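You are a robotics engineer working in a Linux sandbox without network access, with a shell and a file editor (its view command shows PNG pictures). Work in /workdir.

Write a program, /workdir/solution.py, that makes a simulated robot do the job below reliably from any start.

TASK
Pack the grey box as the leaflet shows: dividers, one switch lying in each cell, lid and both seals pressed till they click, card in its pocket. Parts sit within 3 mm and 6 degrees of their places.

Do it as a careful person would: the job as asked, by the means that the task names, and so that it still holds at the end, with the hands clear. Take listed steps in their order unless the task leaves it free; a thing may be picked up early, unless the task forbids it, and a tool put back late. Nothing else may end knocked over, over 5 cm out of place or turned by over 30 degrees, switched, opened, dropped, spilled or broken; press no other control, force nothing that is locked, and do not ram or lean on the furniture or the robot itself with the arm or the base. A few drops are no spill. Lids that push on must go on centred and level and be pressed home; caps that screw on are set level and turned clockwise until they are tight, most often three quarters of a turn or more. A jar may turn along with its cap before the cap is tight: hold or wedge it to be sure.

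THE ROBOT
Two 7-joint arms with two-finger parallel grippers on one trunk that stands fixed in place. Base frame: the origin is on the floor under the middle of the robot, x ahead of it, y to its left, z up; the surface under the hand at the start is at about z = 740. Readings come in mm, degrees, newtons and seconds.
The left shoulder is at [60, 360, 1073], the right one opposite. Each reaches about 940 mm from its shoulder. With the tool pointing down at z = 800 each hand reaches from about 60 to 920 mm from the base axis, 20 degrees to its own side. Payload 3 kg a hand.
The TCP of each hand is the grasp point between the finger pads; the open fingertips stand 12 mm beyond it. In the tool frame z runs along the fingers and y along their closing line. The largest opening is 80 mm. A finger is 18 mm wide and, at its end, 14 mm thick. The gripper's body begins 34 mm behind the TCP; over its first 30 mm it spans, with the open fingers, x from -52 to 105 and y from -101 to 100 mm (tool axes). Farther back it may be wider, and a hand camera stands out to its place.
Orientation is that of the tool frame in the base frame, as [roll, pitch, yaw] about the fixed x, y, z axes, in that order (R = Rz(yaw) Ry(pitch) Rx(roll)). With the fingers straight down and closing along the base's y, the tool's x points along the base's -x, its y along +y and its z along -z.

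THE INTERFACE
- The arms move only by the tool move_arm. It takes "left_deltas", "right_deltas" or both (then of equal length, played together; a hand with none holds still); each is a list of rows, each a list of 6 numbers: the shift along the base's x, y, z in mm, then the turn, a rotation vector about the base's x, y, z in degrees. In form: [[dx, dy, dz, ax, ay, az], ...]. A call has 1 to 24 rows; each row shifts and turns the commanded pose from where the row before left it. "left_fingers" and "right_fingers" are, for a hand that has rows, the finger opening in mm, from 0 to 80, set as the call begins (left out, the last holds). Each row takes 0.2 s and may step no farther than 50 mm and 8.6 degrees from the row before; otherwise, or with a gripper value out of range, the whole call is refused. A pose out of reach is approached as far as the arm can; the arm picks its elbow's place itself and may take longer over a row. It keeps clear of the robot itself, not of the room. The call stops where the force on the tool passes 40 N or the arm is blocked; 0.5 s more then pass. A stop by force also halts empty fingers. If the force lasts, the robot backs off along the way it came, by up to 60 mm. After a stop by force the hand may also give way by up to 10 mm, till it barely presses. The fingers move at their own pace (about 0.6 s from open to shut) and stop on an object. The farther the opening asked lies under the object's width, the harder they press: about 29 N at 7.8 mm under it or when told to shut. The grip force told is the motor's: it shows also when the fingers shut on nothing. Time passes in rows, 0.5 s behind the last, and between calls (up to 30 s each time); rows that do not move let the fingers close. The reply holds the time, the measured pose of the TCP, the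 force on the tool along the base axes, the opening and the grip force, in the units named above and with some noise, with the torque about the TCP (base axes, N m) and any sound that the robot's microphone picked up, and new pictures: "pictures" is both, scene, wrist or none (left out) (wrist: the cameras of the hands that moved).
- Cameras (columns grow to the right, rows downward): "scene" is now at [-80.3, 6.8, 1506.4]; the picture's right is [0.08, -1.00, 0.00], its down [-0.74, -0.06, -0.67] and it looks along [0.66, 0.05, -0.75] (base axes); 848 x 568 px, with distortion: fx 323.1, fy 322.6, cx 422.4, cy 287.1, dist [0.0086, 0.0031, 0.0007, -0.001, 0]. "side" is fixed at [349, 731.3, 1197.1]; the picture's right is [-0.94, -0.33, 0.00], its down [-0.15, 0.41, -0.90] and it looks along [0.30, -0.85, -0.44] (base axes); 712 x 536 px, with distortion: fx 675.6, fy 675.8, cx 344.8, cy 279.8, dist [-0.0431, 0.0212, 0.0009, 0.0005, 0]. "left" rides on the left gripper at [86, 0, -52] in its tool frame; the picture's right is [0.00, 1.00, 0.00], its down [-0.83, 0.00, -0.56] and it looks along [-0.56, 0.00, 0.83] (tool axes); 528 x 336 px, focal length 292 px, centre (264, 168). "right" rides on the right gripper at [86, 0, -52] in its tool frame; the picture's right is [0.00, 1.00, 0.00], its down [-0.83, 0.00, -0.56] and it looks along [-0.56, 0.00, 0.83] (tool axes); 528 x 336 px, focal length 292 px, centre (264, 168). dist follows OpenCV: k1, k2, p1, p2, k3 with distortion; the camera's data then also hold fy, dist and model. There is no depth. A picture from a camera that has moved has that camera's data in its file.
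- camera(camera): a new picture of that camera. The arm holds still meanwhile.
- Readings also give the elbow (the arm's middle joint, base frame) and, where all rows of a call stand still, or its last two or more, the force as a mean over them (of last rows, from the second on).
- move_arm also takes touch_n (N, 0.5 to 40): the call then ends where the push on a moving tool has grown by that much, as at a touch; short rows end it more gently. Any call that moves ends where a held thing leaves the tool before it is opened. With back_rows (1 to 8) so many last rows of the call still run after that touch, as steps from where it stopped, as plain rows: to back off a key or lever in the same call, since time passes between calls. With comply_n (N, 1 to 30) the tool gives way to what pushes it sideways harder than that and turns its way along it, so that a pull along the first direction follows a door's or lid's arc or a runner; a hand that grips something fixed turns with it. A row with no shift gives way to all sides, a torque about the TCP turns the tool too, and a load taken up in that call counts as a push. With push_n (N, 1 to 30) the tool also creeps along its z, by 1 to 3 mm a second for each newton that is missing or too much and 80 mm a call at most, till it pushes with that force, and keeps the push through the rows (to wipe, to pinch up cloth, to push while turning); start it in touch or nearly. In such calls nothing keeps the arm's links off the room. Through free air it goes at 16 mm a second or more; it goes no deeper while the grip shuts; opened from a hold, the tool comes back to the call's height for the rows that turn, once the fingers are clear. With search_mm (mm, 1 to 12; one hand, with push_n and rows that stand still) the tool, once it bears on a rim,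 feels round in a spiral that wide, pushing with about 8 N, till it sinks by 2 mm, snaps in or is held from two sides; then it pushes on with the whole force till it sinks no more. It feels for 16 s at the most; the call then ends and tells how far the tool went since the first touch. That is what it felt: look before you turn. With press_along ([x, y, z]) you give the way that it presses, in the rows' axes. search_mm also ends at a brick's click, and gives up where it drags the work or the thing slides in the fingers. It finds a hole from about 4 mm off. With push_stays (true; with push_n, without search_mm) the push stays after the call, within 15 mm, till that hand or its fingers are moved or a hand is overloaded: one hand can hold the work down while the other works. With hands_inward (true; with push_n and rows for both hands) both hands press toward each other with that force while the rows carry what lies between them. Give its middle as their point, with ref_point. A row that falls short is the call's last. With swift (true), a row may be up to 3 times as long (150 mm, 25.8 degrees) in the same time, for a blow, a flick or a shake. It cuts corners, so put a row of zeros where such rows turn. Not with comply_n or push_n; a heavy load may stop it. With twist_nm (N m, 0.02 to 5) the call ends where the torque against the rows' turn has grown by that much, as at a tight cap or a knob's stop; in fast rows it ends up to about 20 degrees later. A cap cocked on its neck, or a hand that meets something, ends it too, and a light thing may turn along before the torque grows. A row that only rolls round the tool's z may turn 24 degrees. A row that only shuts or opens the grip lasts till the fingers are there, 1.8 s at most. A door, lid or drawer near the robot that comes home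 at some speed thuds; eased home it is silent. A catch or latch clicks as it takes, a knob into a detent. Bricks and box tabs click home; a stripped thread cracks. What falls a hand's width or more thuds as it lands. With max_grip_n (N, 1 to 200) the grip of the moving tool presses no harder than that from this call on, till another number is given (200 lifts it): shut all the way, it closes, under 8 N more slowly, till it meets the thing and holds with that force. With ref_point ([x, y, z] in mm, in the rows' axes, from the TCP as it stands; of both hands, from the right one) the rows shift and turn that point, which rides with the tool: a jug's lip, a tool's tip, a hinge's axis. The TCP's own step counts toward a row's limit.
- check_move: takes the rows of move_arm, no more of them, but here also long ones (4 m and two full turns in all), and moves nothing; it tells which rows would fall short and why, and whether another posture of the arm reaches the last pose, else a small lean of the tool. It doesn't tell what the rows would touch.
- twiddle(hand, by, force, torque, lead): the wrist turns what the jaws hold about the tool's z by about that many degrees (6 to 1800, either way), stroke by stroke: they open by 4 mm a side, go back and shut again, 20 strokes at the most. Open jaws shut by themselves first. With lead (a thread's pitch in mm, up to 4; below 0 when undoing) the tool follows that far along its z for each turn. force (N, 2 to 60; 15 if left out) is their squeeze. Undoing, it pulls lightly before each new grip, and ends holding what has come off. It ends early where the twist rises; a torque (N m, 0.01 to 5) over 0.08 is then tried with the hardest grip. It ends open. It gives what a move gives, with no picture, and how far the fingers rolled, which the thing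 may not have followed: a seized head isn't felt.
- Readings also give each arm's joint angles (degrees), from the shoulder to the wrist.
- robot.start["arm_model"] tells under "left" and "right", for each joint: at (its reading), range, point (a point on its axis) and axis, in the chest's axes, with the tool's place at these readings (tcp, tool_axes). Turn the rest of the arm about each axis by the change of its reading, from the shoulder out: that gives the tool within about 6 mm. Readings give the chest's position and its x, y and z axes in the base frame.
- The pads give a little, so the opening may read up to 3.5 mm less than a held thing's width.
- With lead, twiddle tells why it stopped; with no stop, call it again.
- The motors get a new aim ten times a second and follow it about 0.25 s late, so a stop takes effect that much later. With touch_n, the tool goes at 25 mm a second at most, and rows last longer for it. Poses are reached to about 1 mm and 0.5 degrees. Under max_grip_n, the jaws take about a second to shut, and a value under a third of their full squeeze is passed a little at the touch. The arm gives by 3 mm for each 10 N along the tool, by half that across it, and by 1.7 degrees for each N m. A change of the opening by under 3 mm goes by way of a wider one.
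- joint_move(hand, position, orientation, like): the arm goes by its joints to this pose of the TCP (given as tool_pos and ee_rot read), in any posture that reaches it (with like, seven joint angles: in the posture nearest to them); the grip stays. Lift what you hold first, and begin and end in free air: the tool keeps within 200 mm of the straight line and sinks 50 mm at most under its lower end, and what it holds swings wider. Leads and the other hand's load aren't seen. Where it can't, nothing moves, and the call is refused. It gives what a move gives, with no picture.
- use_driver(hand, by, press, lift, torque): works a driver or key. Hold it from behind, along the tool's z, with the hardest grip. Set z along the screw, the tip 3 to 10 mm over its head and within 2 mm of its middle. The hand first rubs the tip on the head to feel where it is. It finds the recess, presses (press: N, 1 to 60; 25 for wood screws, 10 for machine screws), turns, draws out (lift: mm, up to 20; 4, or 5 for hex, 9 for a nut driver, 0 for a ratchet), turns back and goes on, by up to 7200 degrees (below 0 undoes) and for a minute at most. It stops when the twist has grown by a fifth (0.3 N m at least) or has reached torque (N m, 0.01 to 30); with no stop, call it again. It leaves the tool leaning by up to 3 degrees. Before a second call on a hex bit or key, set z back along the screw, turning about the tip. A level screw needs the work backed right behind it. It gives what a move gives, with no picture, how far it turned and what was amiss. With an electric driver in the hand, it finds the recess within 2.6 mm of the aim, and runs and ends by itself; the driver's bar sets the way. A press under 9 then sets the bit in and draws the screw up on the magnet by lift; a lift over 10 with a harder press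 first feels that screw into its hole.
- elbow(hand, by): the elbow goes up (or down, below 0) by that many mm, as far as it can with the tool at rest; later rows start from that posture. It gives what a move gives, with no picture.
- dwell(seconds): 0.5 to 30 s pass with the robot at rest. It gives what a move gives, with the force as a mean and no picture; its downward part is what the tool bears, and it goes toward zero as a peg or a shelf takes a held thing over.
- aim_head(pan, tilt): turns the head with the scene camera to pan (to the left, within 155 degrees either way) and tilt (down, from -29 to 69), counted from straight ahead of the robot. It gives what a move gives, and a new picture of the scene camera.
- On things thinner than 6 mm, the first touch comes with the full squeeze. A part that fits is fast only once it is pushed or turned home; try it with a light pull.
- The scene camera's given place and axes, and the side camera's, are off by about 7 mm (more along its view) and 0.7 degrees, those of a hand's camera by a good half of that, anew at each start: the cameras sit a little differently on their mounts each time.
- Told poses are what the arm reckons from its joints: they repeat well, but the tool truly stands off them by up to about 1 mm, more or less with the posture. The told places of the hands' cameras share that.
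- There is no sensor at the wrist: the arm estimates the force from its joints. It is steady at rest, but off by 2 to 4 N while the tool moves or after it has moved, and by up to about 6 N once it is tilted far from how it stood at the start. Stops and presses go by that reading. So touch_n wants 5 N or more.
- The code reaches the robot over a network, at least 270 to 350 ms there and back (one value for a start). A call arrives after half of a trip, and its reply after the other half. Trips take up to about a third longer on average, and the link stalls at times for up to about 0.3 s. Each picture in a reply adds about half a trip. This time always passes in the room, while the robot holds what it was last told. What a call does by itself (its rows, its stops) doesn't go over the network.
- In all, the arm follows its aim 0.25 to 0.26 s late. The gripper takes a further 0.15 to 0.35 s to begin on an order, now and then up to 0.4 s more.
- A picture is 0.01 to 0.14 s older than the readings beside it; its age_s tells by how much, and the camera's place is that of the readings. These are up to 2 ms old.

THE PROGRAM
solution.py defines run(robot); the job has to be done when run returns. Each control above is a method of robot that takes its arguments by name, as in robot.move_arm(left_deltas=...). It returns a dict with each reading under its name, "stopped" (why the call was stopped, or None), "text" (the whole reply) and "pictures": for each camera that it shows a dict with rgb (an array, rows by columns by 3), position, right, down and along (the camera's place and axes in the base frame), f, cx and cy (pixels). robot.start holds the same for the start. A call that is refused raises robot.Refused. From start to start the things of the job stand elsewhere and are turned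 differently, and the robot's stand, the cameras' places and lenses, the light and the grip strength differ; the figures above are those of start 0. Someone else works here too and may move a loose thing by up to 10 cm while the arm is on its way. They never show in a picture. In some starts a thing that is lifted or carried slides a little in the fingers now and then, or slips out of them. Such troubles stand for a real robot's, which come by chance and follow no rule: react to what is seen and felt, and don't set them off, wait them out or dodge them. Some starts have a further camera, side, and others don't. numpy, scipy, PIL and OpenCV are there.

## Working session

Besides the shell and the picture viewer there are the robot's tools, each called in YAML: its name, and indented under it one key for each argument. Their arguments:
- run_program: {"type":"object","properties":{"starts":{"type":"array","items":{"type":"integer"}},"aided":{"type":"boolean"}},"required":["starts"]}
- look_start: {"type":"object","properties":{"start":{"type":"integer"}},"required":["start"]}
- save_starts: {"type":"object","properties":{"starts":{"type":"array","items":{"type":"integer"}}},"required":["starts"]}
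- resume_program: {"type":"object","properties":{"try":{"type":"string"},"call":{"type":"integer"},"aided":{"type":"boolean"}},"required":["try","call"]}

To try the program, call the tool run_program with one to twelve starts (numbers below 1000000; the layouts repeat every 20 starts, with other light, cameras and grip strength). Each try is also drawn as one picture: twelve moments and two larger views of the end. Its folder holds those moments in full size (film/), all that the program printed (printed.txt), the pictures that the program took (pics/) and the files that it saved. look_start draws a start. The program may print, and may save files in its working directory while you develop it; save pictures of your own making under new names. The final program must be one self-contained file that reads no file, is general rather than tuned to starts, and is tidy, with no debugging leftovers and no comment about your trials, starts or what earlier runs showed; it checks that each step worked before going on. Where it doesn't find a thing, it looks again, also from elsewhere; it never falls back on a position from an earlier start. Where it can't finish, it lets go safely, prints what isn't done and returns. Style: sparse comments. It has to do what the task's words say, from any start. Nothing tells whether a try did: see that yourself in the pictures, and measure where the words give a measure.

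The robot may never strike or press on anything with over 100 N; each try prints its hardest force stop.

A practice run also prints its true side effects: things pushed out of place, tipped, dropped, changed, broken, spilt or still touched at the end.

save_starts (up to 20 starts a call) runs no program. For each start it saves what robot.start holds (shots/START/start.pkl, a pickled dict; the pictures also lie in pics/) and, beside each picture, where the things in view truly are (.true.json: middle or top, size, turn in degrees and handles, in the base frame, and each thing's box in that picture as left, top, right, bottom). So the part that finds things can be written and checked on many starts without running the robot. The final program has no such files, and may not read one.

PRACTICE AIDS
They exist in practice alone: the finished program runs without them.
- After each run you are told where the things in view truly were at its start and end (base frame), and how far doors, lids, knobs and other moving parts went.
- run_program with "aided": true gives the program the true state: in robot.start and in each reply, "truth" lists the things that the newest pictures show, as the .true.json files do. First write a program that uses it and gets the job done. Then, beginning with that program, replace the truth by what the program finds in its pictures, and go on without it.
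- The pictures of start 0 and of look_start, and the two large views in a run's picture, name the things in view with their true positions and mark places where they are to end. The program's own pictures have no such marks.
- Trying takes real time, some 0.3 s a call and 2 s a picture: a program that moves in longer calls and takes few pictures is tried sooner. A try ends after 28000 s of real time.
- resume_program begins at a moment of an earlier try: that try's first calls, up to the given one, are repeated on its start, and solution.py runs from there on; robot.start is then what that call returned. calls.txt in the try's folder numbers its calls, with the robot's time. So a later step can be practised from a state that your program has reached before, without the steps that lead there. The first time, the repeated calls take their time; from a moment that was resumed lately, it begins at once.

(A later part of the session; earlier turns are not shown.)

```bash
cd /workdir; python3 -c "
import json,pickle
for s in range(20):
    d=json.load(open(f'shots/{s}/pics/000_scene.true.json'))
    st=pickle.load(open(f'shots/{s}/start.pkl','rb'))
    print('START',s,list(st['pictures']),st['left_tool_pos'],st['right_tool_pos'],st['chest position'],st['head pan, tilt'], st['pictures']['scene']['position'],st['pictures']['left']['f'],st['pictures']['left']['rgb'].shape,st['pictures']['scene']['rgb'].shape,st['pictures']['scene']['f'])
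    k=[k for k in d if isinstance(d[k],list)][0]
    for x in d[k]:
        print('   ',x['name'],x['centre'],x.get('size'),x.get('yaw'),x.get('tilt'))
" | head -230
```

```text
START 0 ['scene', 'right', 'left', 'side'] [556.0, 213.5, 1052.4] [600.8, -286.0, 1009.9] [0.2, 0.1, 1073.0] [4.6, 48.3] [ -80.3    6.8 1506.4] 292.5 (336, 528, 3) (568, 848, 3) 323.1
    grey returnable box [678.0, -49.0, 760.0] [236.0, 128.0, 40.0] -82.0 0
    short divider [519.0, -148.0, 759.0] [109.0, 3.0, 32.0] -90.0 0
    short divider [485.0, -148.0, 759.0] [109.0, 3.0, 32.0] -90.0 0
    long divider [553.0, -148.0, 759.0] [189.0, 3.0, 32.0] -90.0 0
    finished switch [596.0, 233.0, 751.0] [49.0, 43.0, 22.0] 8.0 0
    finished switch [613.0, 116.0, 751.0] [49.0, 43.0, 22.0] -4.0 0
    finished switch [688.0, 195.0, 751.0] [49.0, 43.0, 22.0] 8.0 0
    finished switch [763.0, 133.0, 751.0] [49.0, 43.0, 22.0] -108.0 0
    finished switch [775.0, 236.0, 751.0] [49.0, 43.0, 22.0] -161.0 0
    finished switch [690.0, 257.0, 751.0] [49.0, 43.0, 22.0] 89.0 0
    pink kanban card [450.0, -148.0, 768.0] [72.0, 2.0, 50.0] -90.0 3
    yellow box lid [490.0, 132.0, 753.0] [236.0, 122.0, 26.0] -90.0 0
    red push seal [521.0, -42.0, 752.0] [14.0, 14.0, 25.0] -18.0 0
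    red push seal [762.0, -198.0, 752.0] [14.0, 14.0, 25.0] 172.0 0
    second cover tip [690.0, -464.0, 758.0] None None None
    small yellow bin [538.0, 328.0, 761.0] [48.0, 80.0, 42.0] 3.0 0
START 1 ['scene', 'right', 'left', 'side'] [645.1, 228.6, 1016.3] [493.0, -274.0, 1016.9] [-0.0, -0.2, 1072.9] [4.8, 49.0] [ -81.     6.9 1505.4] 292.5 (336, 528, 3) (568, 848, 3) 351.1
    grey returnable box [640.0, -78.0, 760.0] [236.0, 128.0, 40.0] -87.0 0
    short divider [469.0, -148.0, 759.0] [109.0, 3.0, 32.0] -90.0 0
    short divider [435.0, -148.0, 759.0] [109.0, 3.0, 32.0] -90.0 0
    long divider [503.0, -148.0, 759.0] [189.0, 3.0, 32.0] -90.0 0
    finished switch [572.0, 214.0, 751.0] [49.0, 43.0, 22.0] -14.0 0
    finished switch [569.0, 117.0, 751.0] [49.0, 43.0, 22.0] -1.0 0
    finished switch [784.0, 256.0, 751.0] [49.0, 43.0, 22.0] -28.0 0
    finished switch [653.0, 142.0, 751.0] [49.0, 43.0, 22.0] -9.0 0
    finished switch [679.0, 241.0, 751.0] [49.0, 43.0, 22.0] 110.0 0
    finished switch [739.0, 159.0, 751.0] [49.0, 43.0, 22.0] -117.0 0
    pink kanban card [400.0, -148.0, 768.0] [72.0, 2.0, 50.0] -90.0 3
    yellow box lid [444.0, 130.0, 753.0] [236.0, 122.0, 26.0] -84.0 0
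    red push seal [619.0, -270.0, 752.0] [14.0, 14.0, 25.0] -5.0 0
    red push seal [529.0, -92.0, 752.0] [14.0, 14.0, 25.0] -40.0 0
    white glide track [638.0, 323.0, 759.0] [56.0, 190.0, 38.0] -90.0 0
    grey pipe rail [636.0, 400.0, 760.0] [210.0, 28.0, 28.0] 0.0 0
START 2 ['scene', 'right', 'left', 'side'] [648.1, 211.9, 1076.8] [507.1, -218.3, 1080.6] [0.1, 0.2, 1073.0] [-6.7, 52.3] [ -84.8   -9.2 1500.6] 292.5 (336, 528, 3) (568, 848, 3) 376.2
    grey returnable box [568.0, -97.0, 760.0] [236.0, 128.0, 40.0] -90.0 0
    short divider [419.0, -198.0, 759.0] [109.0, 3.0, 32.0] -90.0 0
    short divider [385.0, -198.0, 759.0] [109.0, 3.0, 32.0] -90.0 0
    long divider [453.0, -198.0, 759.0] [189.0, 3.0, 32.0] -90.0 0
    finished switch [503.0, 138.0, 751.0] [49.0, 43.0, 22.0] -170.0 0
    finished switch [683.0, -104.0, 751.0] [49.0, 43.0, 22.0] -100.0 0
    finished switch [590.0, 189.0, 751.0] [49.0, 43.0, 22.0] 12.0 0
    finished switch [588.0, 114.0, 751.0] [49.0, 43.0, 22.0] -18.0 0
    finished switch [688.0, 152.0, 751.0] [49.0, 43.0, 22.0] -39.0 0
    finished switch [683.0, 27.0, 751.0] [49.0, 43.0, 22.0] -4.0 0
    pink kanban card [350.0, -198.0, 768.0] [72.0, 2.0, 50.0] -90.0 3
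    yellow box lid [386.0, 32.0, 753.0] [236.0, 122.0, 26.0] -88.0 0
    red push seal [695.0, -50.0, 752.0] [14.0, 14.0, 25.0] -55.0 0
    red push seal [681.0, -343.0, 752.0] [14.0, 14.0, 25.0] -98.0 0
    white glide track [588.0, 273.0, 759.0] [56.0, 190.0, 38.0] -90.0 0
    grey pipe rail [586.0, 350.0, 760.0] [210.0, 28.0, 28.0] 0.0 0
START 3 ['scene', 'right', 'left', 'side'] [533.4, 132.4, 987.6] [589.5, -256.5, 1022.3] [0.0, 0.0, 1072.9] [-7.0, 50.7] [ -83.1   -9.9 1502.8] 292.5 (336, 528, 3) (568, 848, 3) 414.8
    grey returnable box [600.0, -94.0, 760.0] [236.0, 128.0, 40.0] -88.0 0
    short divider [469.0, -198.0, 759.0] [109.0, 3.0, 32.0] -90.0 0
    short divider [435.0, -198.0, 759.0] [109.0, 3.0, 32.0] -90.0 0
    long divider [503.0, -198.0, 759.0] [189.0, 3.0, 32.0] -90.0 0
    finished switch [562.0, 192.0, 751.0] [49.0, 43.0, 22.0] -172.0 0
    finished switch [731.0, -98.0, 751.0] [49.0, 43.0, 22.0] 129.0 0
    finished switch [640.0, 192.0, 751.0] [49.0, 43.0, 22.0] 48.0 0
    finished switch [628.0, 100.0, 751.0] [49.0, 43.0, 22.0] -41.0 0
    finished switch [713.0, 200.0, 751.0] [49.0, 43.0, 22.0] 2.0 0
    finished switch [720.0, 68.0, 751.0] [49.0, 43.0, 22.0] -11.0 0
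    pink kanban card [400.0, -198.0, 768.0] [72.0, 2.0, 50.0] -90.0 3
    yellow box lid [445.0, 96.0, 753.0] [236.0, 122.0, 26.0] -88.0 0
    red push seal [742.0, -220.0, 752.0] [14.0, 14.0, 25.0] -177.0 0
    red push seal [666.0, -322.0, 752.0] [14.0, 14.0, 25.0] -85.0 0
    small yellow bin [488.0, 278.0, 761.0] [48.0, 80.0, 42.0] 3.0 0
    white glide track [638.0, 273.0, 759.0] [56.0, 190.0, 38.0] -90.0 0
START 4 ['scene', 'right', 'left', 'side'] [671.3, 131.7, 1016.6] [565.0, -372.3, 981.9] [-0.1, 0.1, 1072.9] [-7.7, 54.6] [ -87.5  -10.4 1497.4] 292.5 (336, 528, 3) (568, 848, 3) 417.4
    grey returnable box [509.0, -107.0, 760.0] [236.0, 128.0, 40.0] -89.0 0
    short divider [369.0, -198.0, 759.0] [109.0, 3.0, 32.0] -90.0 0
    short divider [335.0, -198.0, 759.0] [109.0, 3.0, 32.0] -90.0 0
    long divider [403.0, -198.0, 759.0] [189.0, 3.0, 32.0] -90.0 0
    finished switch [645.0, 93.0, 751.0] [49.0, 43.0, 22.0] -169.0 0
    finished switch [488.0, 83.0, 751.0] [49.0, 43.0, 22.0] -22.0 0
    finished switch [529.0, 173.0, 751.0] [49.0, 43.0, 22.0] 87.0 0
    finished switch [572.0, 74.0, 751.0] [49.0, 43.0, 22.0] 3.0 0
    finished switch [720.0, 196.0, 751.0] [49.0, 43.0, 22.0] 83.0 0
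    finished switch [645.0, -47.0, 751.0] [49.0, 43.0, 22.0] 105.0 0
    pink kanban card [300.0, -198.0, 768.0] [72.0, 2.0, 50.0] -90.0 3
    yellow box lid [341.0, 54.0, 753.0] [236.0, 122.0, 26.0] -90.0 0
    red push seal [400.0, -327.0, 752.0] [14.0, 14.0, 25.0] 22.0 0
    red push seal [525.0, -339.0, 752.0] [14.0, 14.0, 25.0] 35.0 0
    second cover tip [540.0, -514.0, 758.0] None None None
    fourth cover tip [620.0, -514.0, 758.0] None None None
START 5 ['scene', 'right', 'left', 'side'] [620.5, 224.3, 989.7] [582.1, -274.1, 1039.3] [-0.0, 0.0, 1073.0] [9.3, 47.9] [ -80.8   13.7 1506.9] 292.5 (336, 528, 3) (568, 848, 3) 412.4
    grey returnable box [664.0, 45.0, 760.0] [236.0, 128.0, 40.0] -87.0 0
    short divider [519.0, -48.0, 759.0] [109.0, 3.0, 32.0] -90.0 0
    short divider [485.0, -48.0, 759.0] [109.0, 3.0, 32.0] -90.0 0
    long divider [553.0, -48.0, 759.0] [189.0, 3.0, 32.0] -90.0 0
    finished switch [622.0, 294.0, 751.0] [49.0, 43.0, 22.0] -8.0 0
    finished switch [651.0, 216.0, 751.0] [49.0, 43.0, 22.0] 5.0 0
    finished switch [662.0, 356.0, 751.0] [49.0, 43.0, 22.0] -177.0 0
    finished switch [803.0, 343.0, 751.0] [49.0, 43.0, 22.0] 156.0 0
    finished switch [745.0, 231.0, 751.0] [49.0, 43.0, 22.0] 111.0 0
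    finished switch [804.0, -74.0, 751.0] [49.0, 43.0, 22.0] 36.0 0
    pink kanban card [450.0, -48.0, 768.0] [72.0, 2.0, 50.0] -90.0 3
    yellow box lid [495.0, 209.0, 753.0] [236.0, 122.0, 26.0] -93.0 0
    red push seal [638.0, -169.0, 752.0] [14.0, 14.0, 25.0] -135.0 0
    red push seal [747.0, -114.0, 752.0] [14.0, 14.0, 25.0] -158.0 0
    white glide track [688.0, 423.0, 759.0] [56.0, 190.0, 38.0] -90.0 0
    second cover tip [690.0, -364.0, 758.0] None None None
START 6 ['scene', 'right', 'left', 'side'] [623.6, 179.0, 1072.8] [595.5, -334.8, 1000.0] [0.0, -0.1, 1072.9] [-6.4, 51.8] [ -84.1   -8.9 1501.3] 292.5 (336, 528, 3) (568, 848, 3) 408.9
    grey returnable box [609.0, -51.0, 760.0] [236.0, 128.0, 40.0] -92.0 0
    short divider [469.0, -148.0, 759.0] [109.0, 3.0, 32.0] -90.0 0
    short divider [435.0, -148.0, 759.0] [109.0, 3.0, 32.0] -90.0 0
    long divider [503.0, -148.0, 759.0] [189.0, 3.0, 32.0] -90.0 0
    finished switch [571.0, 188.0, 751.0] [49.0, 43.0, 22.0] 1.0 0
    finished switch [562.0, 118.0, 751.0] [49.0, 43.0, 22.0] -7.0 0
    finished switch [658.0, 124.0, 751.0] [49.0, 43.0, 22.0] 85.0 0
    finished switch [823.0, 245.0, 751.0] [49.0, 43.0, 22.0] -174.0 0
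    finished switch [669.0, 243.0, 751.0] [49.0, 43.0, 22.0] 101.0 0
    finished switch [725.0, 31.0, 751.0] [49.0, 43.0, 22.0] 86.0 0
    pink kanban card [400.0, -148.0, 768.0] [72.0, 2.0, 50.0] -90.0 3
    yellow box lid [455.0, 99.0, 753.0] [236.0, 122.0, 26.0] -89.0 0
    red push seal [468.0, -53.0, 752.0] [14.0, 14.0, 25.0] 36.0 0
    red push seal [589.0, -294.0, 752.0] [14.0, 14.0, 25.0] 140.0 0
    second cover tip [640.0, -464.0, 758.0] None None None
    black switch cover [654.0, -466.0, 748.0] [50.0, 22.0, 15.0] -9.0 0
START 7 ['scene', 'right', 'left', 'side'] [406.2, 56.0, 1068.5] [510.4, -382.6, 1050.6] [-0.1, 0.1, 1073.0] [4.7, 52.3] [ -84.5    6.6 1500.5] 292.5 (336, 528, 3) (568, 848, 3) 340.1
    grey returnable box [564.0, -46.0, 760.0] [236.0, 128.0, 40.0] -90.0 0
    short divider [419.0, -148.0, 759.0] [109.0, 3.0, 32.0] -90.0 0
    short divider [385.0, -148.0, 759.0] [109.0, 3.0, 32.0] -90.0 0
    long divider [453.0, -148.0, 759.0] [189.0, 3.0, 32.0] -90.0 0
    finished switch [516.0, 237.0, 751.0] [49.0, 43.0, 22.0] 79.0 0
    finished switch [512.0, 147.0, 751.0] [49.0, 43.0, 22.0] -7.0 0
    finished switch [597.0, 122.0, 751.0] [49.0, 43.0, 22.0] -3.0 0
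    finished switch [679.0, 91.0, 751.0] [49.0, 43.0, 22.0] -119.0 0
    finished switch [681.0, 215.0, 751.0] [49.0, 43.0, 22.0] 92.0 0
    finished switch [650.0, -225.0, 751.0] [49.0, 43.0, 22.0] -144.0 0
    pink kanban card [350.0, -148.0, 768.0] [72.0, 2.0, 50.0] -90.0 3
    yellow box lid [386.0, 127.0, 753.0] [236.0, 122.0, 26.0] -86.0 0
    red push seal [496.0, -242.0, 752.0] [14.0, 14.0, 25.0] -112.0 0
    red push seal [499.0, -212.0, 752.0] [14.0, 14.0, 25.0] -99.0 0
    second cover tip [590.0, -464.0, 758.0] None None None
    black switch cover [604.0, -466.0, 748.0] [50.0, 22.0, 15.0] -9.0 0
START 8 ['scene', 'right', 'left', 'side'] [581.1, 187.4, 1086.1] [551.5, -271.2, 1059.8] [-0.0, 0.2, 1073.1] [-0.3, 50.8] [-8.2700e+01 -5.0000e-01  1.5027e+03] 292.5 (336, 528, 3) (568, 848, 3) 413.4
    grey returnable box [546.0, -53.0, 760.0] [236.0, 128.0, 40.0] -90.0 0
    short divider [419.0, -148.0, 759.0] [109.0, 3.0, 32.0] -90.0 0
    short divider [385.0, -148.0, 759.0] [109.0, 3.0, 32.0] -90.0 0
    long divider [453.0, -148.0, 759.0] [189.0, 3.0, 32.0] -90.0 0
    finished switch [514.0, 227.0, 751.0] [49.0, 43.0, 22.0] -24.0 0
    finished switch [618.0, 204.0, 751.0] [49.0, 43.0, 22.0] 29.0 0
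    finished switch [762.0, 220.0, 751.0] [49.0, 43.0, 22.0] 160.0 0
    finished switch [593.0, 131.0, 751.0] [49.0, 43.0, 22.0] 1.0 0
    finished switch [510.0, 137.0, 751.0] [49.0, 43.0, 22.0] 71.0 0
    finished switch [673.0, 96.0, 751.0] [49.0, 43.0, 22.0] 134.0 0
    pink kanban card [350.0, -148.0, 768.0] [72.0, 2.0, 50.0] -90.0 3
    yellow box lid [391.0, 91.0, 753.0] [236.0, 122.0, 26.0] -84.0 0
    red push seal [680.0, -38.0, 752.0] [14.0, 14.0, 25.0] -139.0 0
    red push seal [653.0, -254.0, 752.0] [14.0, 14.0, 25.0] 122.0 0
    white glide track [588.0, 323.0, 759.0] [56.0, 190.0, 38.0] -90.0 0
    second cover tip [590.0, -464.0, 758.0] None None None
START 9 ['scene', 'right', 'left', 'side'] [657.6, 231.6, 1000.4] [498.2, -206.1, 1048.9] [-0.1, -0.2, 1073.0] [15.5, 36.3] [ -73.5   25.2 1525. ] 292.5 (336, 528, 3) (568, 848, 3) 338.8
    grey returnable box [714.0, -46.0, 760.0] [236.0, 128.0, 40.0] -90.0 0
    short divider [569.0, -148.0, 759.0] [109.0, 3.0, 32.0] -90.0 0
    short divider [535.0, -148.0, 759.0] [109.0, 3.0, 32.0] -90.0 0
    long divider [603.0, -148.0, 759.0] [189.0, 3.0, 32.0] -90.0 0
    finished switch [664.0, 241.0, 751.0] [49.0, 43.0, 22.0] -6.0 0
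    finished switch [833.0, 119.0, 751.0] [49.0, 43.0, 22.0] 20.0 0
    finished switch [825.0, 193.0, 751.0] [49.0, 43.0, 22.0] 25.0 0
    finished switch [739.0, 224.0, 751.0] [49.0, 43.0, 22.0] 33.0 0
    finished switch [732.0, 153.0, 751.0] [49.0, 43.0, 22.0] -2.0 0
    finished switch [827.0, -17.0, 751.0] [49.0, 43.0, 22.0] -85.0 0
    pink kanban card [500.0, -148.0, 768.0] [72.0, 2.0, 50.0] -90.0 3
    yellow box lid [544.0, 126.0, 753.0] [236.0, 122.0, 26.0] -89.0 0
    red push seal [522.0, -291.0, 752.0] [14.0, 14.0, 25.0] -174.0 0
    red push seal [857.0, -75.0, 752.0] [14.0, 14.0, 25.0] 116.0 0
    white glide track [738.0, 323.0, 759.0] [56.0, 190.0, 38.0] -90.0 0
    small yellow bin [588.0, 328.0, 761.0] [48.0, 80.0, 42.0] 3.0 0
START 10 ['scene', 'right', 'left', 'side'] [473.8, 276.7, 988.8] [487.1, -159.9, 1031.5] [0.0, 0.1, 1072.9] [6.1, 52.4] [ -84.8    8.4 1500.5] 292.5 (336, 528, 3) (568, 848, 3) 366.8
    grey returnable box [578.0, -8.0, 760.0] [236.0, 128.0, 40.0] -93.0 0
    short divider [419.0, -98.0, 759.0] [109.0, 3.0, 32.0] -90.0 0
    short divider [385.0, -98.0, 759.0] [109.0, 3.0, 32.0] -90.0 0
    long divider [453.0, -98.0, 759.0] [189.0, 3.0, 32.0] -90.0 0
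    finished switch [521.0, 268.0, 751.0] [49.0, 43.0, 22.0] 15.0 0
    finished switch [518.0, 175.0, 751.0] [49.0, 43.0, 22.0] 6.0 0
    finished switch [606.0, 267.0, 751.0] [49.0, 43.0, 22.0] -4.0 0
    finished switch [598.0, 197.0, 751.0] [49.0, 43.0, 22.0] -9.0 0
    finished switch [768.0, 299.0, 751.0] [49.0, 43.0, 22.0] -92.0 0
    finished switch [707.0, 78.0, 751.0] [49.0, 43.0, 22.0] 93.0 0
    pink kanban card [350.0, -98.0, 768.0] [72.0, 2.0, 50.0] -90.0 3
    yellow box lid [392.0, 153.0, 753.0] [236.0, 122.0, 26.0] -87.0 0
    red push seal [300.0, -81.0, 752.0] [14.0, 14.0, 25.0] 121.0 0
    red push seal [349.0, -221.0, 752.0] [14.0, 14.0, 25.0] 104.0 0
    small yellow bin [438.0, 378.0, 761.0] [48.0, 80.0, 42.0] 3.0 0
    white glide track [588.0, 373.0, 759.0] [56.0, 190.0, 38.0] -90.0 0
START 11 ['scene', 'right', 'left', 'side'] [488.8, 210.3, 1076.0] [547.8, -215.6, 994.2] [0.1, 0.0, 1072.8] [14.3, 51.8] [ -86.2   19.9 1501.2] 292.5 (336, 528, 3) (568, 848, 3) 335.2
    grey returnable box [556.0, 56.0, 760.0] [236.0, 128.0, 40.0] -91.0 0
    short divider [419.0, -48.0, 759.0] [109.0, 3.0, 32.0] -90.0 0
    short divider [385.0, -48.0, 759.0] [109.0, 3.0, 32.0] -90.0 0
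    long divider [453.0, -48.0, 759.0] [189.0, 3.0, 32.0] -90.0 0
    finished switch [581.0, 306.0, 751.0] [49.0, 43.0, 22.0] -14.0 0
    finished switch [730.0, 339.0, 751.0] [49.0, 43.0, 22.0] -84.0 0
    finished switch [693.0, 131.0, 751.0] [49.0, 43.0, 22.0] 178.0 0
    finished switch [512.0, 236.0, 751.0] [49.0, 43.0, 22.0] -4.0 0
    finished switch [661.0, 306.0, 751.0] [49.0, 43.0, 22.0] -10.0 0
    finished switch [683.0, 217.0, 751.0] [49.0, 43.0, 22.0] -29.0 0
    pink kanban card [350.0, -48.0, 768.0] [72.0, 2.0, 50.0] -90.0 3
    yellow box lid [394.0, 215.0, 753.0] [236.0, 122.0, 26.0] -93.0 0
    red push seal [522.0, -201.0, 752.0] [14.0, 14.0, 25.0] 168.0 0
    red push seal [518.0, -154.0, 752.0] [14.0, 14.0, 25.0] -137.0 0
    second cover tip [590.0, -364.0, 758.0] None None None
    black switch cover [604.0, -366.0, 748.0] [50.0, 22.0, 15.0] -9.0 0
START 12 ['scene', 'right', 'left', 'side'] [614.5, 270.4, 1032.0] [547.7, -329.4, 1084.7] [0.1, 0.2, 1073.1] [-5.0, 54.3] [ -86.7   -6.7 1497.9] 292.5 (336, 528, 3) (568, 848, 3) 318.6
    grey returnable box [552.0, -6.0, 760.0] [236.0, 128.0, 40.0] -87.0 0
    short divider [419.0, -98.0, 759.0] [109.0, 3.0, 32.0] -90.0 0
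    short divider [385.0, -98.0, 759.0] [109.0, 3.0, 32.0] -90.0 0
    long divider [453.0, -98.0, 759.0] [189.0, 3.0, 32.0] -90.0 0
    finished switch [514.0, 275.0, 751.0] [49.0, 43.0, 22.0] -9.0 0
    finished switch [698.0, 68.0, 751.0] [49.0, 43.0, 22.0] -71.0 0
    finished switch [602.0, 257.0, 751.0] [49.0, 43.0, 22.0] 24.0 0
    finished switch [524.0, 203.0, 751.0] [49.0, 43.0, 22.0] -12.0 0
    finished switch [691.0, 156.0, 751.0] [49.0, 43.0, 22.0] -114.0 0
    finished switch [669.0, -187.0, 751.0] [49.0, 43.0, 22.0] -86.0 0
    pink kanban card [350.0, -98.0, 768.0] [72.0, 2.0, 50.0] -90.0 3
    yellow box lid [389.0, 145.0, 753.0] [236.0, 122.0, 26.0] -96.0 0
    red push seal [528.0, -203.0, 752.0] [14.0, 14.0, 25.0] 6.0 0
    red push seal [444.0, -231.0, 752.0] [14.0, 14.0, 25.0] 31.0 0
    white glide track [588.0, 373.0, 759.0] [56.0, 190.0, 38.0] -90.0 0
    grey pipe rail [586.0, 450.0, 760.0] [210.0, 28.0, 28.0] 0.0 0
START 13 ['scene', 'right', 'left', 'side'] [614.1, 241.2, 1055.8] [500.2, -205.4, 1059.9] [-0.0, 0.1, 1072.9] [5.6, 46.2] [ -76.1    8.7 1506.9] 292.5 (336, 528, 3) (568, 848, 3) 390.5
    grey returnable box [704.0, 59.0, 760.0] [236.0, 128.0, 40.0] -85.0 0
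    short divider [569.0, -48.0, 759.0] [109.0, 3.0, 32.0] -90.0 0
    short divider [535.0, -48.0, 759.0] [109.0, 3.0, 32.0] -90.0 0
    long divider [603.0, -48.0, 759.0] [189.0, 3.0, 32.0] -90.0 0
    finished switch [657.0, 232.0, 751.0] [49.0, 43.0, 22.0] 48.0 0
    finished switch [833.0, 73.0, 751.0] [49.0, 43.0, 22.0] -171.0 0
    finished switch [743.0, 230.0, 751.0] [49.0, 43.0, 22.0] 79.0 0
    finished switch [808.0, 319.0, 751.0] [49.0, 43.0, 22.0] -105.0 0
```

```bash
cd /workdir; python3 -c "
import cv2,numpy as np
ims=[]
for s in range(20):
    im=cv2.imread(f'shots/{s}/pics/000_scene.png')
    c=im[130:370,260:620]
    c=c.copy();cv2.putText(c,str(s),(5,230),0,0.7,(255,255,255),2)
    ims.append(c)
cv2.imwrite('pics/m_scene.png',np.vstack([np.hstack(ims[i*4:i*4+4]) for i in range(5)]))
"
```

```text
(no output)
```

View /workdir/pics/m_scene.png

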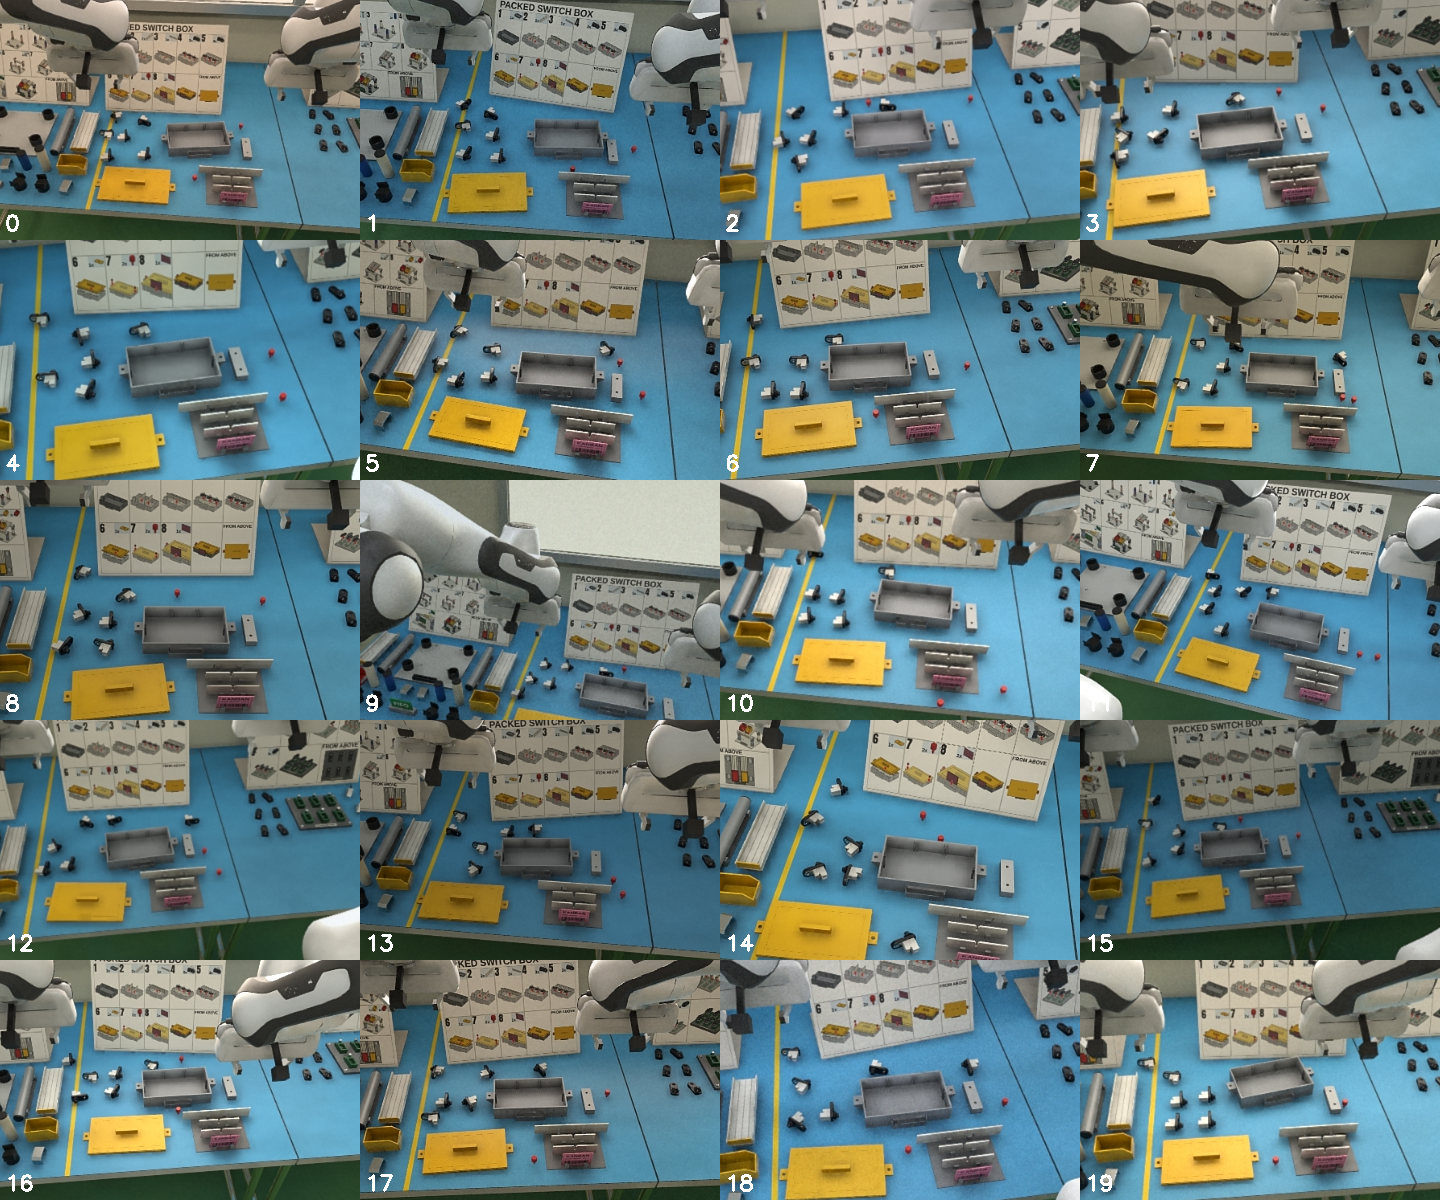

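```bash
cd /workdir; python3 -c "
import json,pickle
for s in range(13,20):
    d=json.load(open(f'shots/{s}/pics/000_scene.true.json'))
    st=pickle.load(open(f'shots/{s}/start.pkl','rb'))
    print('START',s,list(st['pictures']),st['left_tool_pos'],st['right_tool_pos'],st['head pan, tilt'])
    k=[k for k in d if isinstance(d[k],list)][0]
    print('; '.join(f\"{x['name'].split()[-1]} {x['centre'][:2]} {x.get('yaw')}\" for x in d[k]))
"
```

```text
START 13 ['scene', 'right', 'left', 'side'] [614.1, 241.2, 1055.8] [500.2, -205.4, 1059.9] [5.6, 46.2]
box [704.0, 59.0] -85.0; divider [569.0, -48.0] -90.0; divider [535.0, -48.0] -90.0; divider [603.0, -48.0] -90.0; switch [657.0, 232.0] 48.0; switch [833.0, 73.0] -171.0; switch [743.0, 230.0] 79.0; switch [808.0, 319.0] -105.0; switch [886.0, 323.0] 67.0; switch [825.0, 153.0] -9.0; card [500.0, -48.0] -90.0; lid [538.0, 237.0] -89.0; seal [641.0, -152.0] -19.0; seal [592.0, -173.0] -76.0; bin [588.0, 428.0] 3.0; track [738.0, 423.0] -90.0
START 14 ['scene', 'right', 'left', 'side'] [560.7, 267.0, 1006.8] [655.5, -199.2, 1005.0] [8.7, 52.7]
box [500.0, 6.0] -90.0; divider [369.0, -98.0] -90.0; divider [335.0, -98.0] -90.0; divider [403.0, -98.0] -90.0; switch [462.0, 239.0] 124.0; switch [323.0, 33.0] 122.0; switch [463.0, 164.0] 175.0; switch [729.0, 248.0] 27.0; switch [610.0, 284.0] 146.0; switch [547.0, 179.0] 59.0; card [300.0, -98.0] -90.0; lid [326.0, 203.0] 92.0; seal [590.0, -14.0] 28.0; seal [658.0, 32.0] -73.0; track [538.0, 373.0] -90.0; leaflet [809.0, -32.0] -96.0
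START 15 ['scene', 'right', 'left', 'side'] [640.8, 269.0, 1060.7] [600.8, -294.1, 1027.3] [-5.2, 52.0]
box [609.0, -39.0] -88.0; divider [469.0, -148.0] -90.0; divider [435.0, -148.0] -90.0; divider [503.0, -148.0] -90.0; switch [595.0, 221.0] 19.0; switch [887.0, 222.0] -24.0; switch [634.0, 128.0] -20.0; switch [722.0, -3.0] 69.0; switch [761.0, 249.0] 74.0; switch [716.0, 134.0] 19.0; card [400.0, -148.0] -90.0; lid [451.0, 100.0] -87.0; seal [746.0, -78.0] -49.0; seal [649.0, -260.0] -176.0; track [638.0, 323.0] -90.0; tip [640.0, -464.0] None
START 16 ['scene', 'right', 'left', 'side'] [525.5, 222.6, 1063.8] [470.6, -249.8, 997.6] [-4.5, 48.2]
box [664.0, -96.0] -90.0; divider [519.0, -198.0] -90.0; divider [485.0, -198.0] -90.0; divider [553.0, -198.0] -90.0; switch [838.0, 236.0] 6.0; switch [785.0, -27.0] 59.0; switch [662.0, 189.0] -81.0; switch [678.0, 90.0] -24.0; switch [744.0, 163.0] 89.0; switch [758.0, 80.0] -16.0; card [450.0, -198.0] -90.0; lid [514.0, 53.0] -91.0; seal [798.0, -129.0] -67.0; seal [577.0, -94.0] 120.0; post [532.0, 360.0] -90.0; bin [538.0, 278.0] 3.0
START 17 ['scene', 'right', 'left', 'side'] [641.5, 199.0, 1075.6] [589.6, -238.7, 998.5] [-2.5, 48.3]
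box [664.0, -46.0] -90.0; divider [519.0, -148.0] -90.0; divider [485.0, -148.0] -90.0; divider [553.0, -148.0] -90.0; switch [616.0, 223.0] 94.0; switch [795.0, -91.0] -154.0; switch [680.0, 191.0] 0.0; switch [661.0, 116.0] -157.0; switch [799.0, 227.0] 172.0; switch [796.0, 78.0] 21.0; card [450.0, -148.0] -90.0; lid [504.0, 122.0] -88.0; seal [682.0, -267.0] -42.0; seal [461.0, -47.0] -99.0; track [688.0, 323.0] -90.0; tip [690.0, -464.0] None
START 18 ['scene', 'right', 'left', 'side'] [506.3, 126.1, 1040.7] [554.2, -376.8, 1034.9] [-8.1, 53.9]
box [514.0, -146.0] -90.0; divider [369.0, -248.0] -90.0; divider [335.0, -248.0] -90.0; divider [403.0, -248.0] -90.0; switch [490.0, 100.0] -133.0; switch [603.0, -330.0] -179.0; switch [606.0, 96.0] 57.0; switch [514.0, 30.0] -2.0; switch [716.0, 118.0] 80.0; switch [631.0, -101.0] -110.0; card [300.0, -248.0] -90.0; lid [356.0, 26.0] -95.0; seal [381.0, -131.0] -175.0; seal [480.0, -376.0] 9.0; track [538.0, 223.0] -90.0; bin [388.0, 228.0] 3.0
START 19 ['scene', 'right', 'left', 'side'] [569.0, 177.3, 1023.0] [562.5, -273.9, 997.1] [-5.0, 47.7]
box [725.0, -158.0] -79.0; divider [519.0, -248.0] -90.0; divider [485.0, -248.0] -90.0; divider [553.0, -248.0] -90.0; switch [616.0, 95.0] -4.0; switch [617.0, 15.0] -2.0; switch [694.0, 86.0] 1.0; switch [706.0, 13.0] -1.0; switch [843.0, 179.0] 94.0; switch [780.0, 107.0] 81.0; card [450.0, -248.0] -90.0; lid [499.0, 20.0] -90.0; seal [474.0, -134.0] -110.0; seal [639.0, -335.0] 140.0; post [532.0, 310.0] -90.0; bin [538.0, 228.0] 3.0
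```

look_start:
  start: 4

```text
time_s: 0.0
left_tool_pos: [671.3, 131.7, 1016.6]
left_ee_rot: [180.0, 0.1, -180.0]
left_wrist_force: [0.0, 0.0, 0.0]
left_wrist_torque: [0.0, 0.0, 0.0]
left_opening: 80.0
left_grip_force: 0.2
left_joint angles: [15.2, 20.8, 6.1, 98.6, -2.5, 60.6, 22.0]
left_elbow: [240.0, 302.2, 1338.9]
right_tool_pos: [565.0, -372.3, 981.9]
right_ee_rot: [-180.0, 0.0, -179.9]
right_wrist_force: [0.0, 0.0, 0.0]
right_wrist_torque: [0.0, 0.0, 0.0]
right_opening: 80.0
right_grip_force: 0.0
right_joint angles: [-1.2, -0.5, -0.2, 133.4, -0.1, 47.1, -1.5]
right_elbow: [140.1, -362.2, 1390.0]
chest position: [-0.1, 0.1, 1072.9]
chest axes: [[1.0, 0.0004, 0.0], [-0.0004, 1.0, 0.0], [0.0, 0.0, 1.0]]
head pan, tilt: [-7.7, 54.6]
pictures: runs/002_start4/pics/000_scene.png, runs/002_start4/pics/000_right.png, runs/002_start4/pics/000_left.png, runs/002_start4/pics/000_side.png
```

View /workdir/runs/002_start4/pics/000_scene.png

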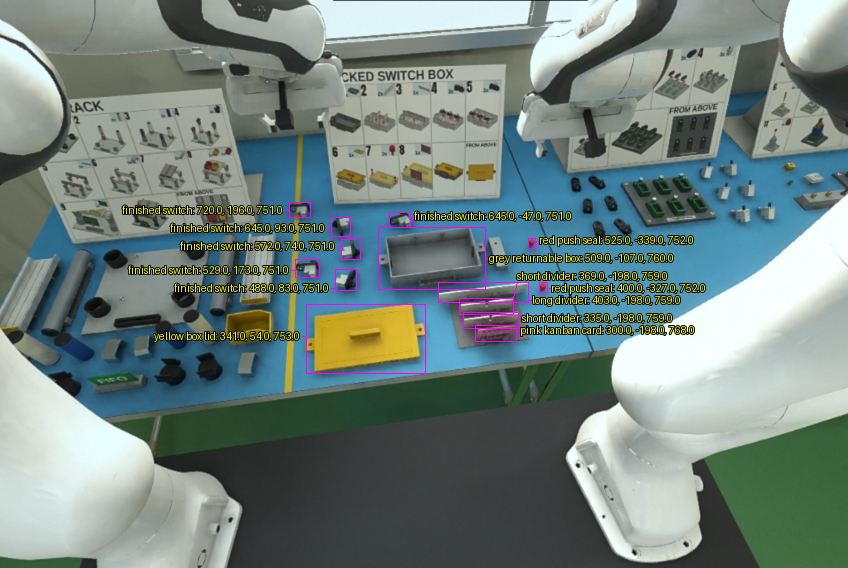

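View /workdir/shots/4/pics/000_side.png

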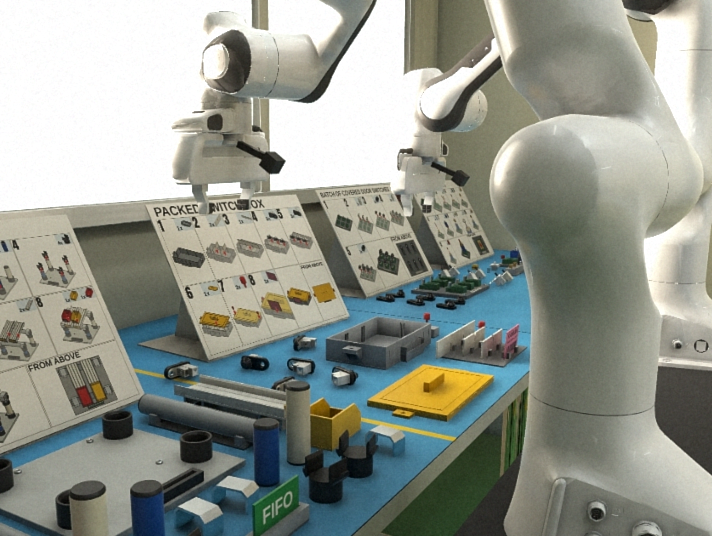

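```bash
cd /workdir; grep -h -o '{[^{]*leaflet[^}]*}' shots/*/pics/*.true.json | sort | uniq | head; cat shots/*/pics/000_scene.true.json | grep -o '"name": "[^"]*"' | sort | uniq -c
mkdir -p dev; cat > dev/base0.py <<'EOF'
import numpy as np, pickle, json
from scipy.spatial.transform import Rotation as Rot
DOWN = np.diag([-1.0, 1.0, -1.0])
def Rz(a): return Rot.from_euler('z', a, degrees=True).as_matrix()
def Ry(a): return Rot.from_euler('y', a, degrees=True).as_matrix()
def Rx(a): return Rot.from_euler('x', a, degrees=True).as_matrix()
CAMP = np.array([86.5, 0, -52.0]); CAMA = np.array([-0.5622, 0, 0.827])
class Bot:
    def __init__(s, robot):
        s.r = robot; s.last = dict(robot.start)
    def pose(s, h):
        return np.array(s.last[h + '_tool_pos'], float), Rot.from_euler('xyz', s.last[h + '_ee_rot'], degrees=True).as_matrix()
    def go(s, h, p, R=None, fingers=None, step=45, **kw):
        p0, R0 = s.pose(h)
        if R is None: R = R0
        d = np.array(p, float) - p0; rv = Rot.from_matrix(R @ R0.T).as_rotvec(degrees=True)
        n = int(max(1, np.ceil(np.linalg.norm(d) / step), np.ceil(np.linalg.norm(rv) / 8)))
        rows = [list(np.r_[d, rv] / n)] * n
        if fingers is not None: kw[h + '_fingers'] = fingers
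        while rows:
            out = s.r.move_arm(**{h + '_deltas': rows[:24]}, **kw); rows = rows[24:]
            s.last.update(out)
            if out['stopped']: print('stopped', out['stopped']); break
        return out
    def look(s, h, target, dist, R):
        cam = np.array(target, float) - R @ CAMA * dist
        s.go(h, cam - R @ CAMP, R)
        o = s.r.camera(camera=h)
        return o
EOF
cat dev/base0.py > solution.py; cat >> solution.py <<'EOF'
def run(robot):
    b = Bot(robot)
    print(robot.start.get('truth'))
    b.go('left', [450, 350, 1050])
    R = Ry(-25) @ DOWN
    b.go('right', [600, -32, 1020], R)
    o = b.look('right', [800, -32, 870], 330, R)
    print(o['text'])
    print(o.keys())
    print(o.get('truth'))
    for z, x in ((915, 815), (810, 770)):
        for y in (90, 30, -30, -90, -150):
            b.look('right', [x + (y + 32) * 0.0, y, z], 170, R)
EOF
```

```text
{"name": "leaflet", "centre": [809.0, -32.0, 873.0], "size": [420.0, 193.0, 265.0], "yaw": -96.0, "tilt": 0, "foot_top_z": [740.0, 1005.0], "box": [0, 178, 210, 336]}
{"name": "leaflet", "centre": [809.0, -32.0, 873.0], "size": [420.0, 193.0, 265.0], "yaw": -96.0, "tilt": 0, "foot_top_z": [740.0, 1005.0], "box": [207, 102, 528, 336]}
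{"name": "leaflet", "centre": [809.0, -32.0, 873.0], "size": [420.0, 193.0, 265.0], "yaw": -96.0, "tilt": 0, "foot_top_z": [740.0, 1005.0], "box": [403, 64, 605, 232]}
{"name": "leaflet", "centre": [809.0, -32.0, 873.0], "size": [420.0, 193.0, 265.0], "yaw": -96.0, "tilt": 0, "foot_top_z": [740.0, 1005.0], "box": [90, 95, 345, 318]}
      3 "name": "black switch cover"
    120 "name": "finished switch"
      1 "name": "fourth cover tip"
      3 "name": "grey pipe rail"
     20 "name": "grey returnable box"
      1 "name": "leaflet"
      2 "name": "long cream post"
     20 "name": "long divider"
     20 "name": "pink kanban card"
     40 "name": "red push seal"
      9 "name": "second cover tip"
     40 "name": "short divider"
      8 "name": "small yellow bin"
     13 "name": "white glide track"
     20 "name": "yellow box lid"
```

run_program:
  starts: [14]
  aided: true

```text
start 14: the program ran to its end; ended at 25 s after 24 calls; force stops 0; side effects: none; picture: runs/003_start14/film.png
truly, at the start (base frame, mm): grey returnable box middle [500.0, 6.0, 760.0], turned -90.0 degrees; short divider middle [369.0, -98.0, 759.0], turned -90.0 degrees; short divider middle [335.0, -98.0, 759.0], turned -90.0 degrees; long divider middle [403.0, -98.0, 759.0], turned -90.0 degrees; finished switch middle [462.0, 239.0, 751.0], turned 124.0 degrees; finished switch middle [323.0, 33.0, 751.0], turned 122.0 degrees; finished switch middle [463.0, 164.0, 751.0], turned 175.0 degrees; finished switch middle [729.0, 248.0, 751.0], turned 27.0 degrees; finished switch middle [610.0, 284.0, 751.0], turned 146.0 degrees; finished switch middle [547.0, 179.0, 751.0], turned 59.0 degrees; pink kanban card middle [300.0, -98.0, 768.0], turned -90.0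 degrees; yellow box lid middle [326.0, 203.0, 753.0], turned 92.0 degrees; red push seal middle [590.0, -14.0, 752.0], turned 28.0 degrees; red push seal middle [658.0, 32.0, 752.0], turned -73.0 degrees; white glide track middle [538.0, 373.0, 759.0], turned -90.0 degrees; leaflet middle [809.0, -32.0, 873.0], turned -96.0 degrees
truly, at the end (base frame, mm): grey returnable box middle [500.0, 6.0, 760.0], turned -90.0 degrees; short divider middle [369.0, -98.0, 759.0], turned -90.0 degrees; short divider middle [335.0, -98.0, 759.0], turned -90.0 degrees; long divider middle [403.0, -98.0, 759.0], turned -90.0 degrees; finished switch middle [462.0, 239.0, 751.0], turned 124.0 degrees; finished switch middle [323.0, 33.0, 751.0], turned 122.0 degrees; finished switch middle [463.0, 164.0, 751.0], turned 175.0 degrees; finished switch middle [729.0, 248.0, 751.0], turned 27.0 degrees; finished switch middle [610.0, 284.0, 751.0], turned 146.0 degrees; finished switch middle [547.0, 179.0, 751.0], turned 59.0 degrees; pink kanban card middle [300.0, -98.0, 768.0], turned -90.0 degrees; yellow box lid middle [326.0, 203.0, 753.0], turned 92.0 degrees; red push seal middle [590.0, -14.0, 752.0], turned 28.0 degrees; red push seal middle [658.0, 32.0, 752.0], turned -73.0 degrees; leaflet middle [809.0, -32.0, 873.0], turned -96.0 degrees; long cream post middle [382.0, 460.0, 787.0], turned -90.0 degrees
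flet', 'centre': [809.0, -32.0, 873.0], 'size': [420.0, 193.0, 265.0], 'yaw': -96.0, 'tilt': 0, 'foot_top_z': [740.0, 1005.0]}]
taken
dict_keys(['stopped', 'text', 'taken', 'truth', 'pictures'])
[{'name': 'grey returnable box', 'centre': [500.0, 6.0, 760.0], 'size': [236.0, 128.0, 40.0], 'yaw': -90.0, 'tilt': 0, 'foot_top_z': [740.0, 780.0]}, {'name': 'short divider', 'centre': [369.0, -98.0, 759.0], 'size': [109.0, 3.0, 32.0], 'yaw': -90.0, 'tilt': 0, 'foot_top_z': [743.0, 775.0]}, {'name': 'short divider', 'centre': [335.0, -98.0, 759.0], 'size': [109.0, 3.0, 32.0], 'yaw': -90.0, 'tilt': 0, 'foot_top_z': [743.0, 775.0]}, {'name': 'long divider', 'centre': [403.0, -98.0, 759.0], 'size': [189.0, 3.0, 32.0], 'yaw': -90.0, 'tilt': 0, 'foot_top_z': [743.0, 775.0]}, {'name': 'finished switch', 'centre': [462.0, 239.0, 751.0], 'size': [49.0, 43.0, 22.0], 'yaw': 124.0, 'tilt': 0, 'foot_top_z': [740.0, 762.0]}, {'name': 'finished switch', 'centre': [323.0, 33.0, 751.0], 'size': [49.0, 43.0, 22.0], 'yaw': 122.0, 'tilt': 0, 'foot_top_z': [740.0, 762.0]}, {'name': 'finished switch', 'centre': [463.0, 164.0, 751.0], 'size': [49.0, 43.0, 22.0], 'yaw': 175.0, 'tilt': 0, 'foot_top_z': [740.0, 762.0]}, {'name': 'finished switch', 'centre': [729.0, 248.0, 751.0], 'size': [49.0, 43.0, 22.0], 'yaw': 27.0, 'tilt': 0, 'foot_top_z': [740.0, 762.0]}, {'name': 'finished switch', 'centre': [610.0, 284.0, 751.0], 'size': [49.0, 43.0, 22.0], 'yaw': 146.0, 'tilt': 0, 'foot_top_z': [740.0, 762.0]}, {'name': 'finished switch', 'centre': [547.0, 179.0, 751.0], 'size': [49.0, 43.0, 22.0], 'yaw': 59.0, 'tilt': 0, 'foot_top_z': [740.0, 762.0]}, {'name': 'pink kanban card', 'centre': [300.0, -98.0, 768.0], 'size': [72.0, 2.0, 50.0], 'yaw': -90.0, 'tilt': 3, 'foot_top_z': [743.0, 793.0]}, {'name': 'yellow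 box lid', 'centre': [326.0, 203.0, 753.0], 'size': [236.0, 122.0, 26.0], 'yaw': 92.0, 'tilt': 0, 'foot_top_z': [740.0, 766.0]}, {'name': 'red push seal', 'centre': [590.0, -14.0, 752.0], 'size': [14.0, 14.0, 25.0], 'yaw': 28.0, 'tilt': 0, 'foot_top_z': [740.0, 765.0]}, {'name': 'red push seal', 'centre': [658.0, 32.0, 752.0], 'size': [14.0, 14.0, 25.0], 'yaw': -73.0, 'tilt': 0, 'foot_top_z': [740.0, 765.0]}, {'name': 'leaflet', 'centre': [809.0, -32.0, 873.0], 'size': [420.0, 193.0, 265.0], 'yaw': -96.0, 'tilt': 0, 'foot_top_z': [740.0, 1005.0]}, {'name': 'long cream post', 'centre': [382.0, 460.0, 787.0], 'size': [28.0, 28.0, 95.0], 'yaw': -90.0, 'tilt': 0, 'foot_top_z': [740.0, 835.0]}]
```

```bash
cd /workdir; ls runs/003_start14 runs/003_start14/pics; cat runs/003_start14/calls.txt | cut -c1-200 | head; cat > dev/mont.py <<'EOF'
import sys,cv2,numpy as np
def mont(files,out,cols=3,scale=1.0,rot=False,crop=None):
    ims=[]
    for f in files:
        im=cv2.imread(f) if isinstance(f,str) else f
        if crop: im=im[crop[1]:crop[3],crop[0]:crop[2]]
        if rot: im=im[::-1,::-1]
        im=cv2.resize(im,None,fx=scale,fy=scale,interpolation=cv2.INTER_CUBIC)
        if isinstance(f,str): cv2.putText(im,f.split('/')[-1],(3,12),0,0.45,(0,255,0),1)
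        ims.append(im)
    h=max(i.shape[0] for i in ims);w=max(i.shape[1] for i in ims)
    ims=[cv2.copyMakeBorder(i,0,h-i.shape[0],0,w-i.shape[1],0) for i in ims]
    while len(ims)%cols: ims.append(np.zeros_like(ims[0]))
    cv2.imwrite(out,np.vstack([np.hstack(ims[i:i+cols]) for i in range(0,len(ims),cols)]))
if __name__=='__main__':
    mont(sys.argv[5:],sys.argv[1],int(sys.argv[2]),float(sys.argv[3]),int(sys.argv[4]))
EOF
python3 dev/mont.py pics/a.png 3 1 1 $(ls runs/003_start14/pics/*right.png | tail -11)
```

```text
runs/003_start14:
calls.txt
film
film.png
pics
printed.txt
solution.py

runs/003_start14/pics:
000_left.json
000_left.png
000_right.json
000_right.png
000_scene.json
000_scene.png
000_side.json
000_side.png
004_right.json
004_right.png
007_right.json
007_right.png
009_right.json
009_right.png
011_right.json
011_right.png
014_right.json
014_right.png
016_right.json
016_right.png
018_right.json
018_right.png
021_right.json
021_right.png
023_right.json
023_right.png
025_right.json
025_right.png
028_right.json
028_right.png
1 1.6 s move_arm
2 3.2 s move_arm
3 4.2 s move_arm
4 4.6 s camera
5 6.7 s move_arm
6 7.0 s camera
7 8.8 s move_arm
8 9.2 s camera
9 10.6 s move_arm
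10 10.9 s camera
```

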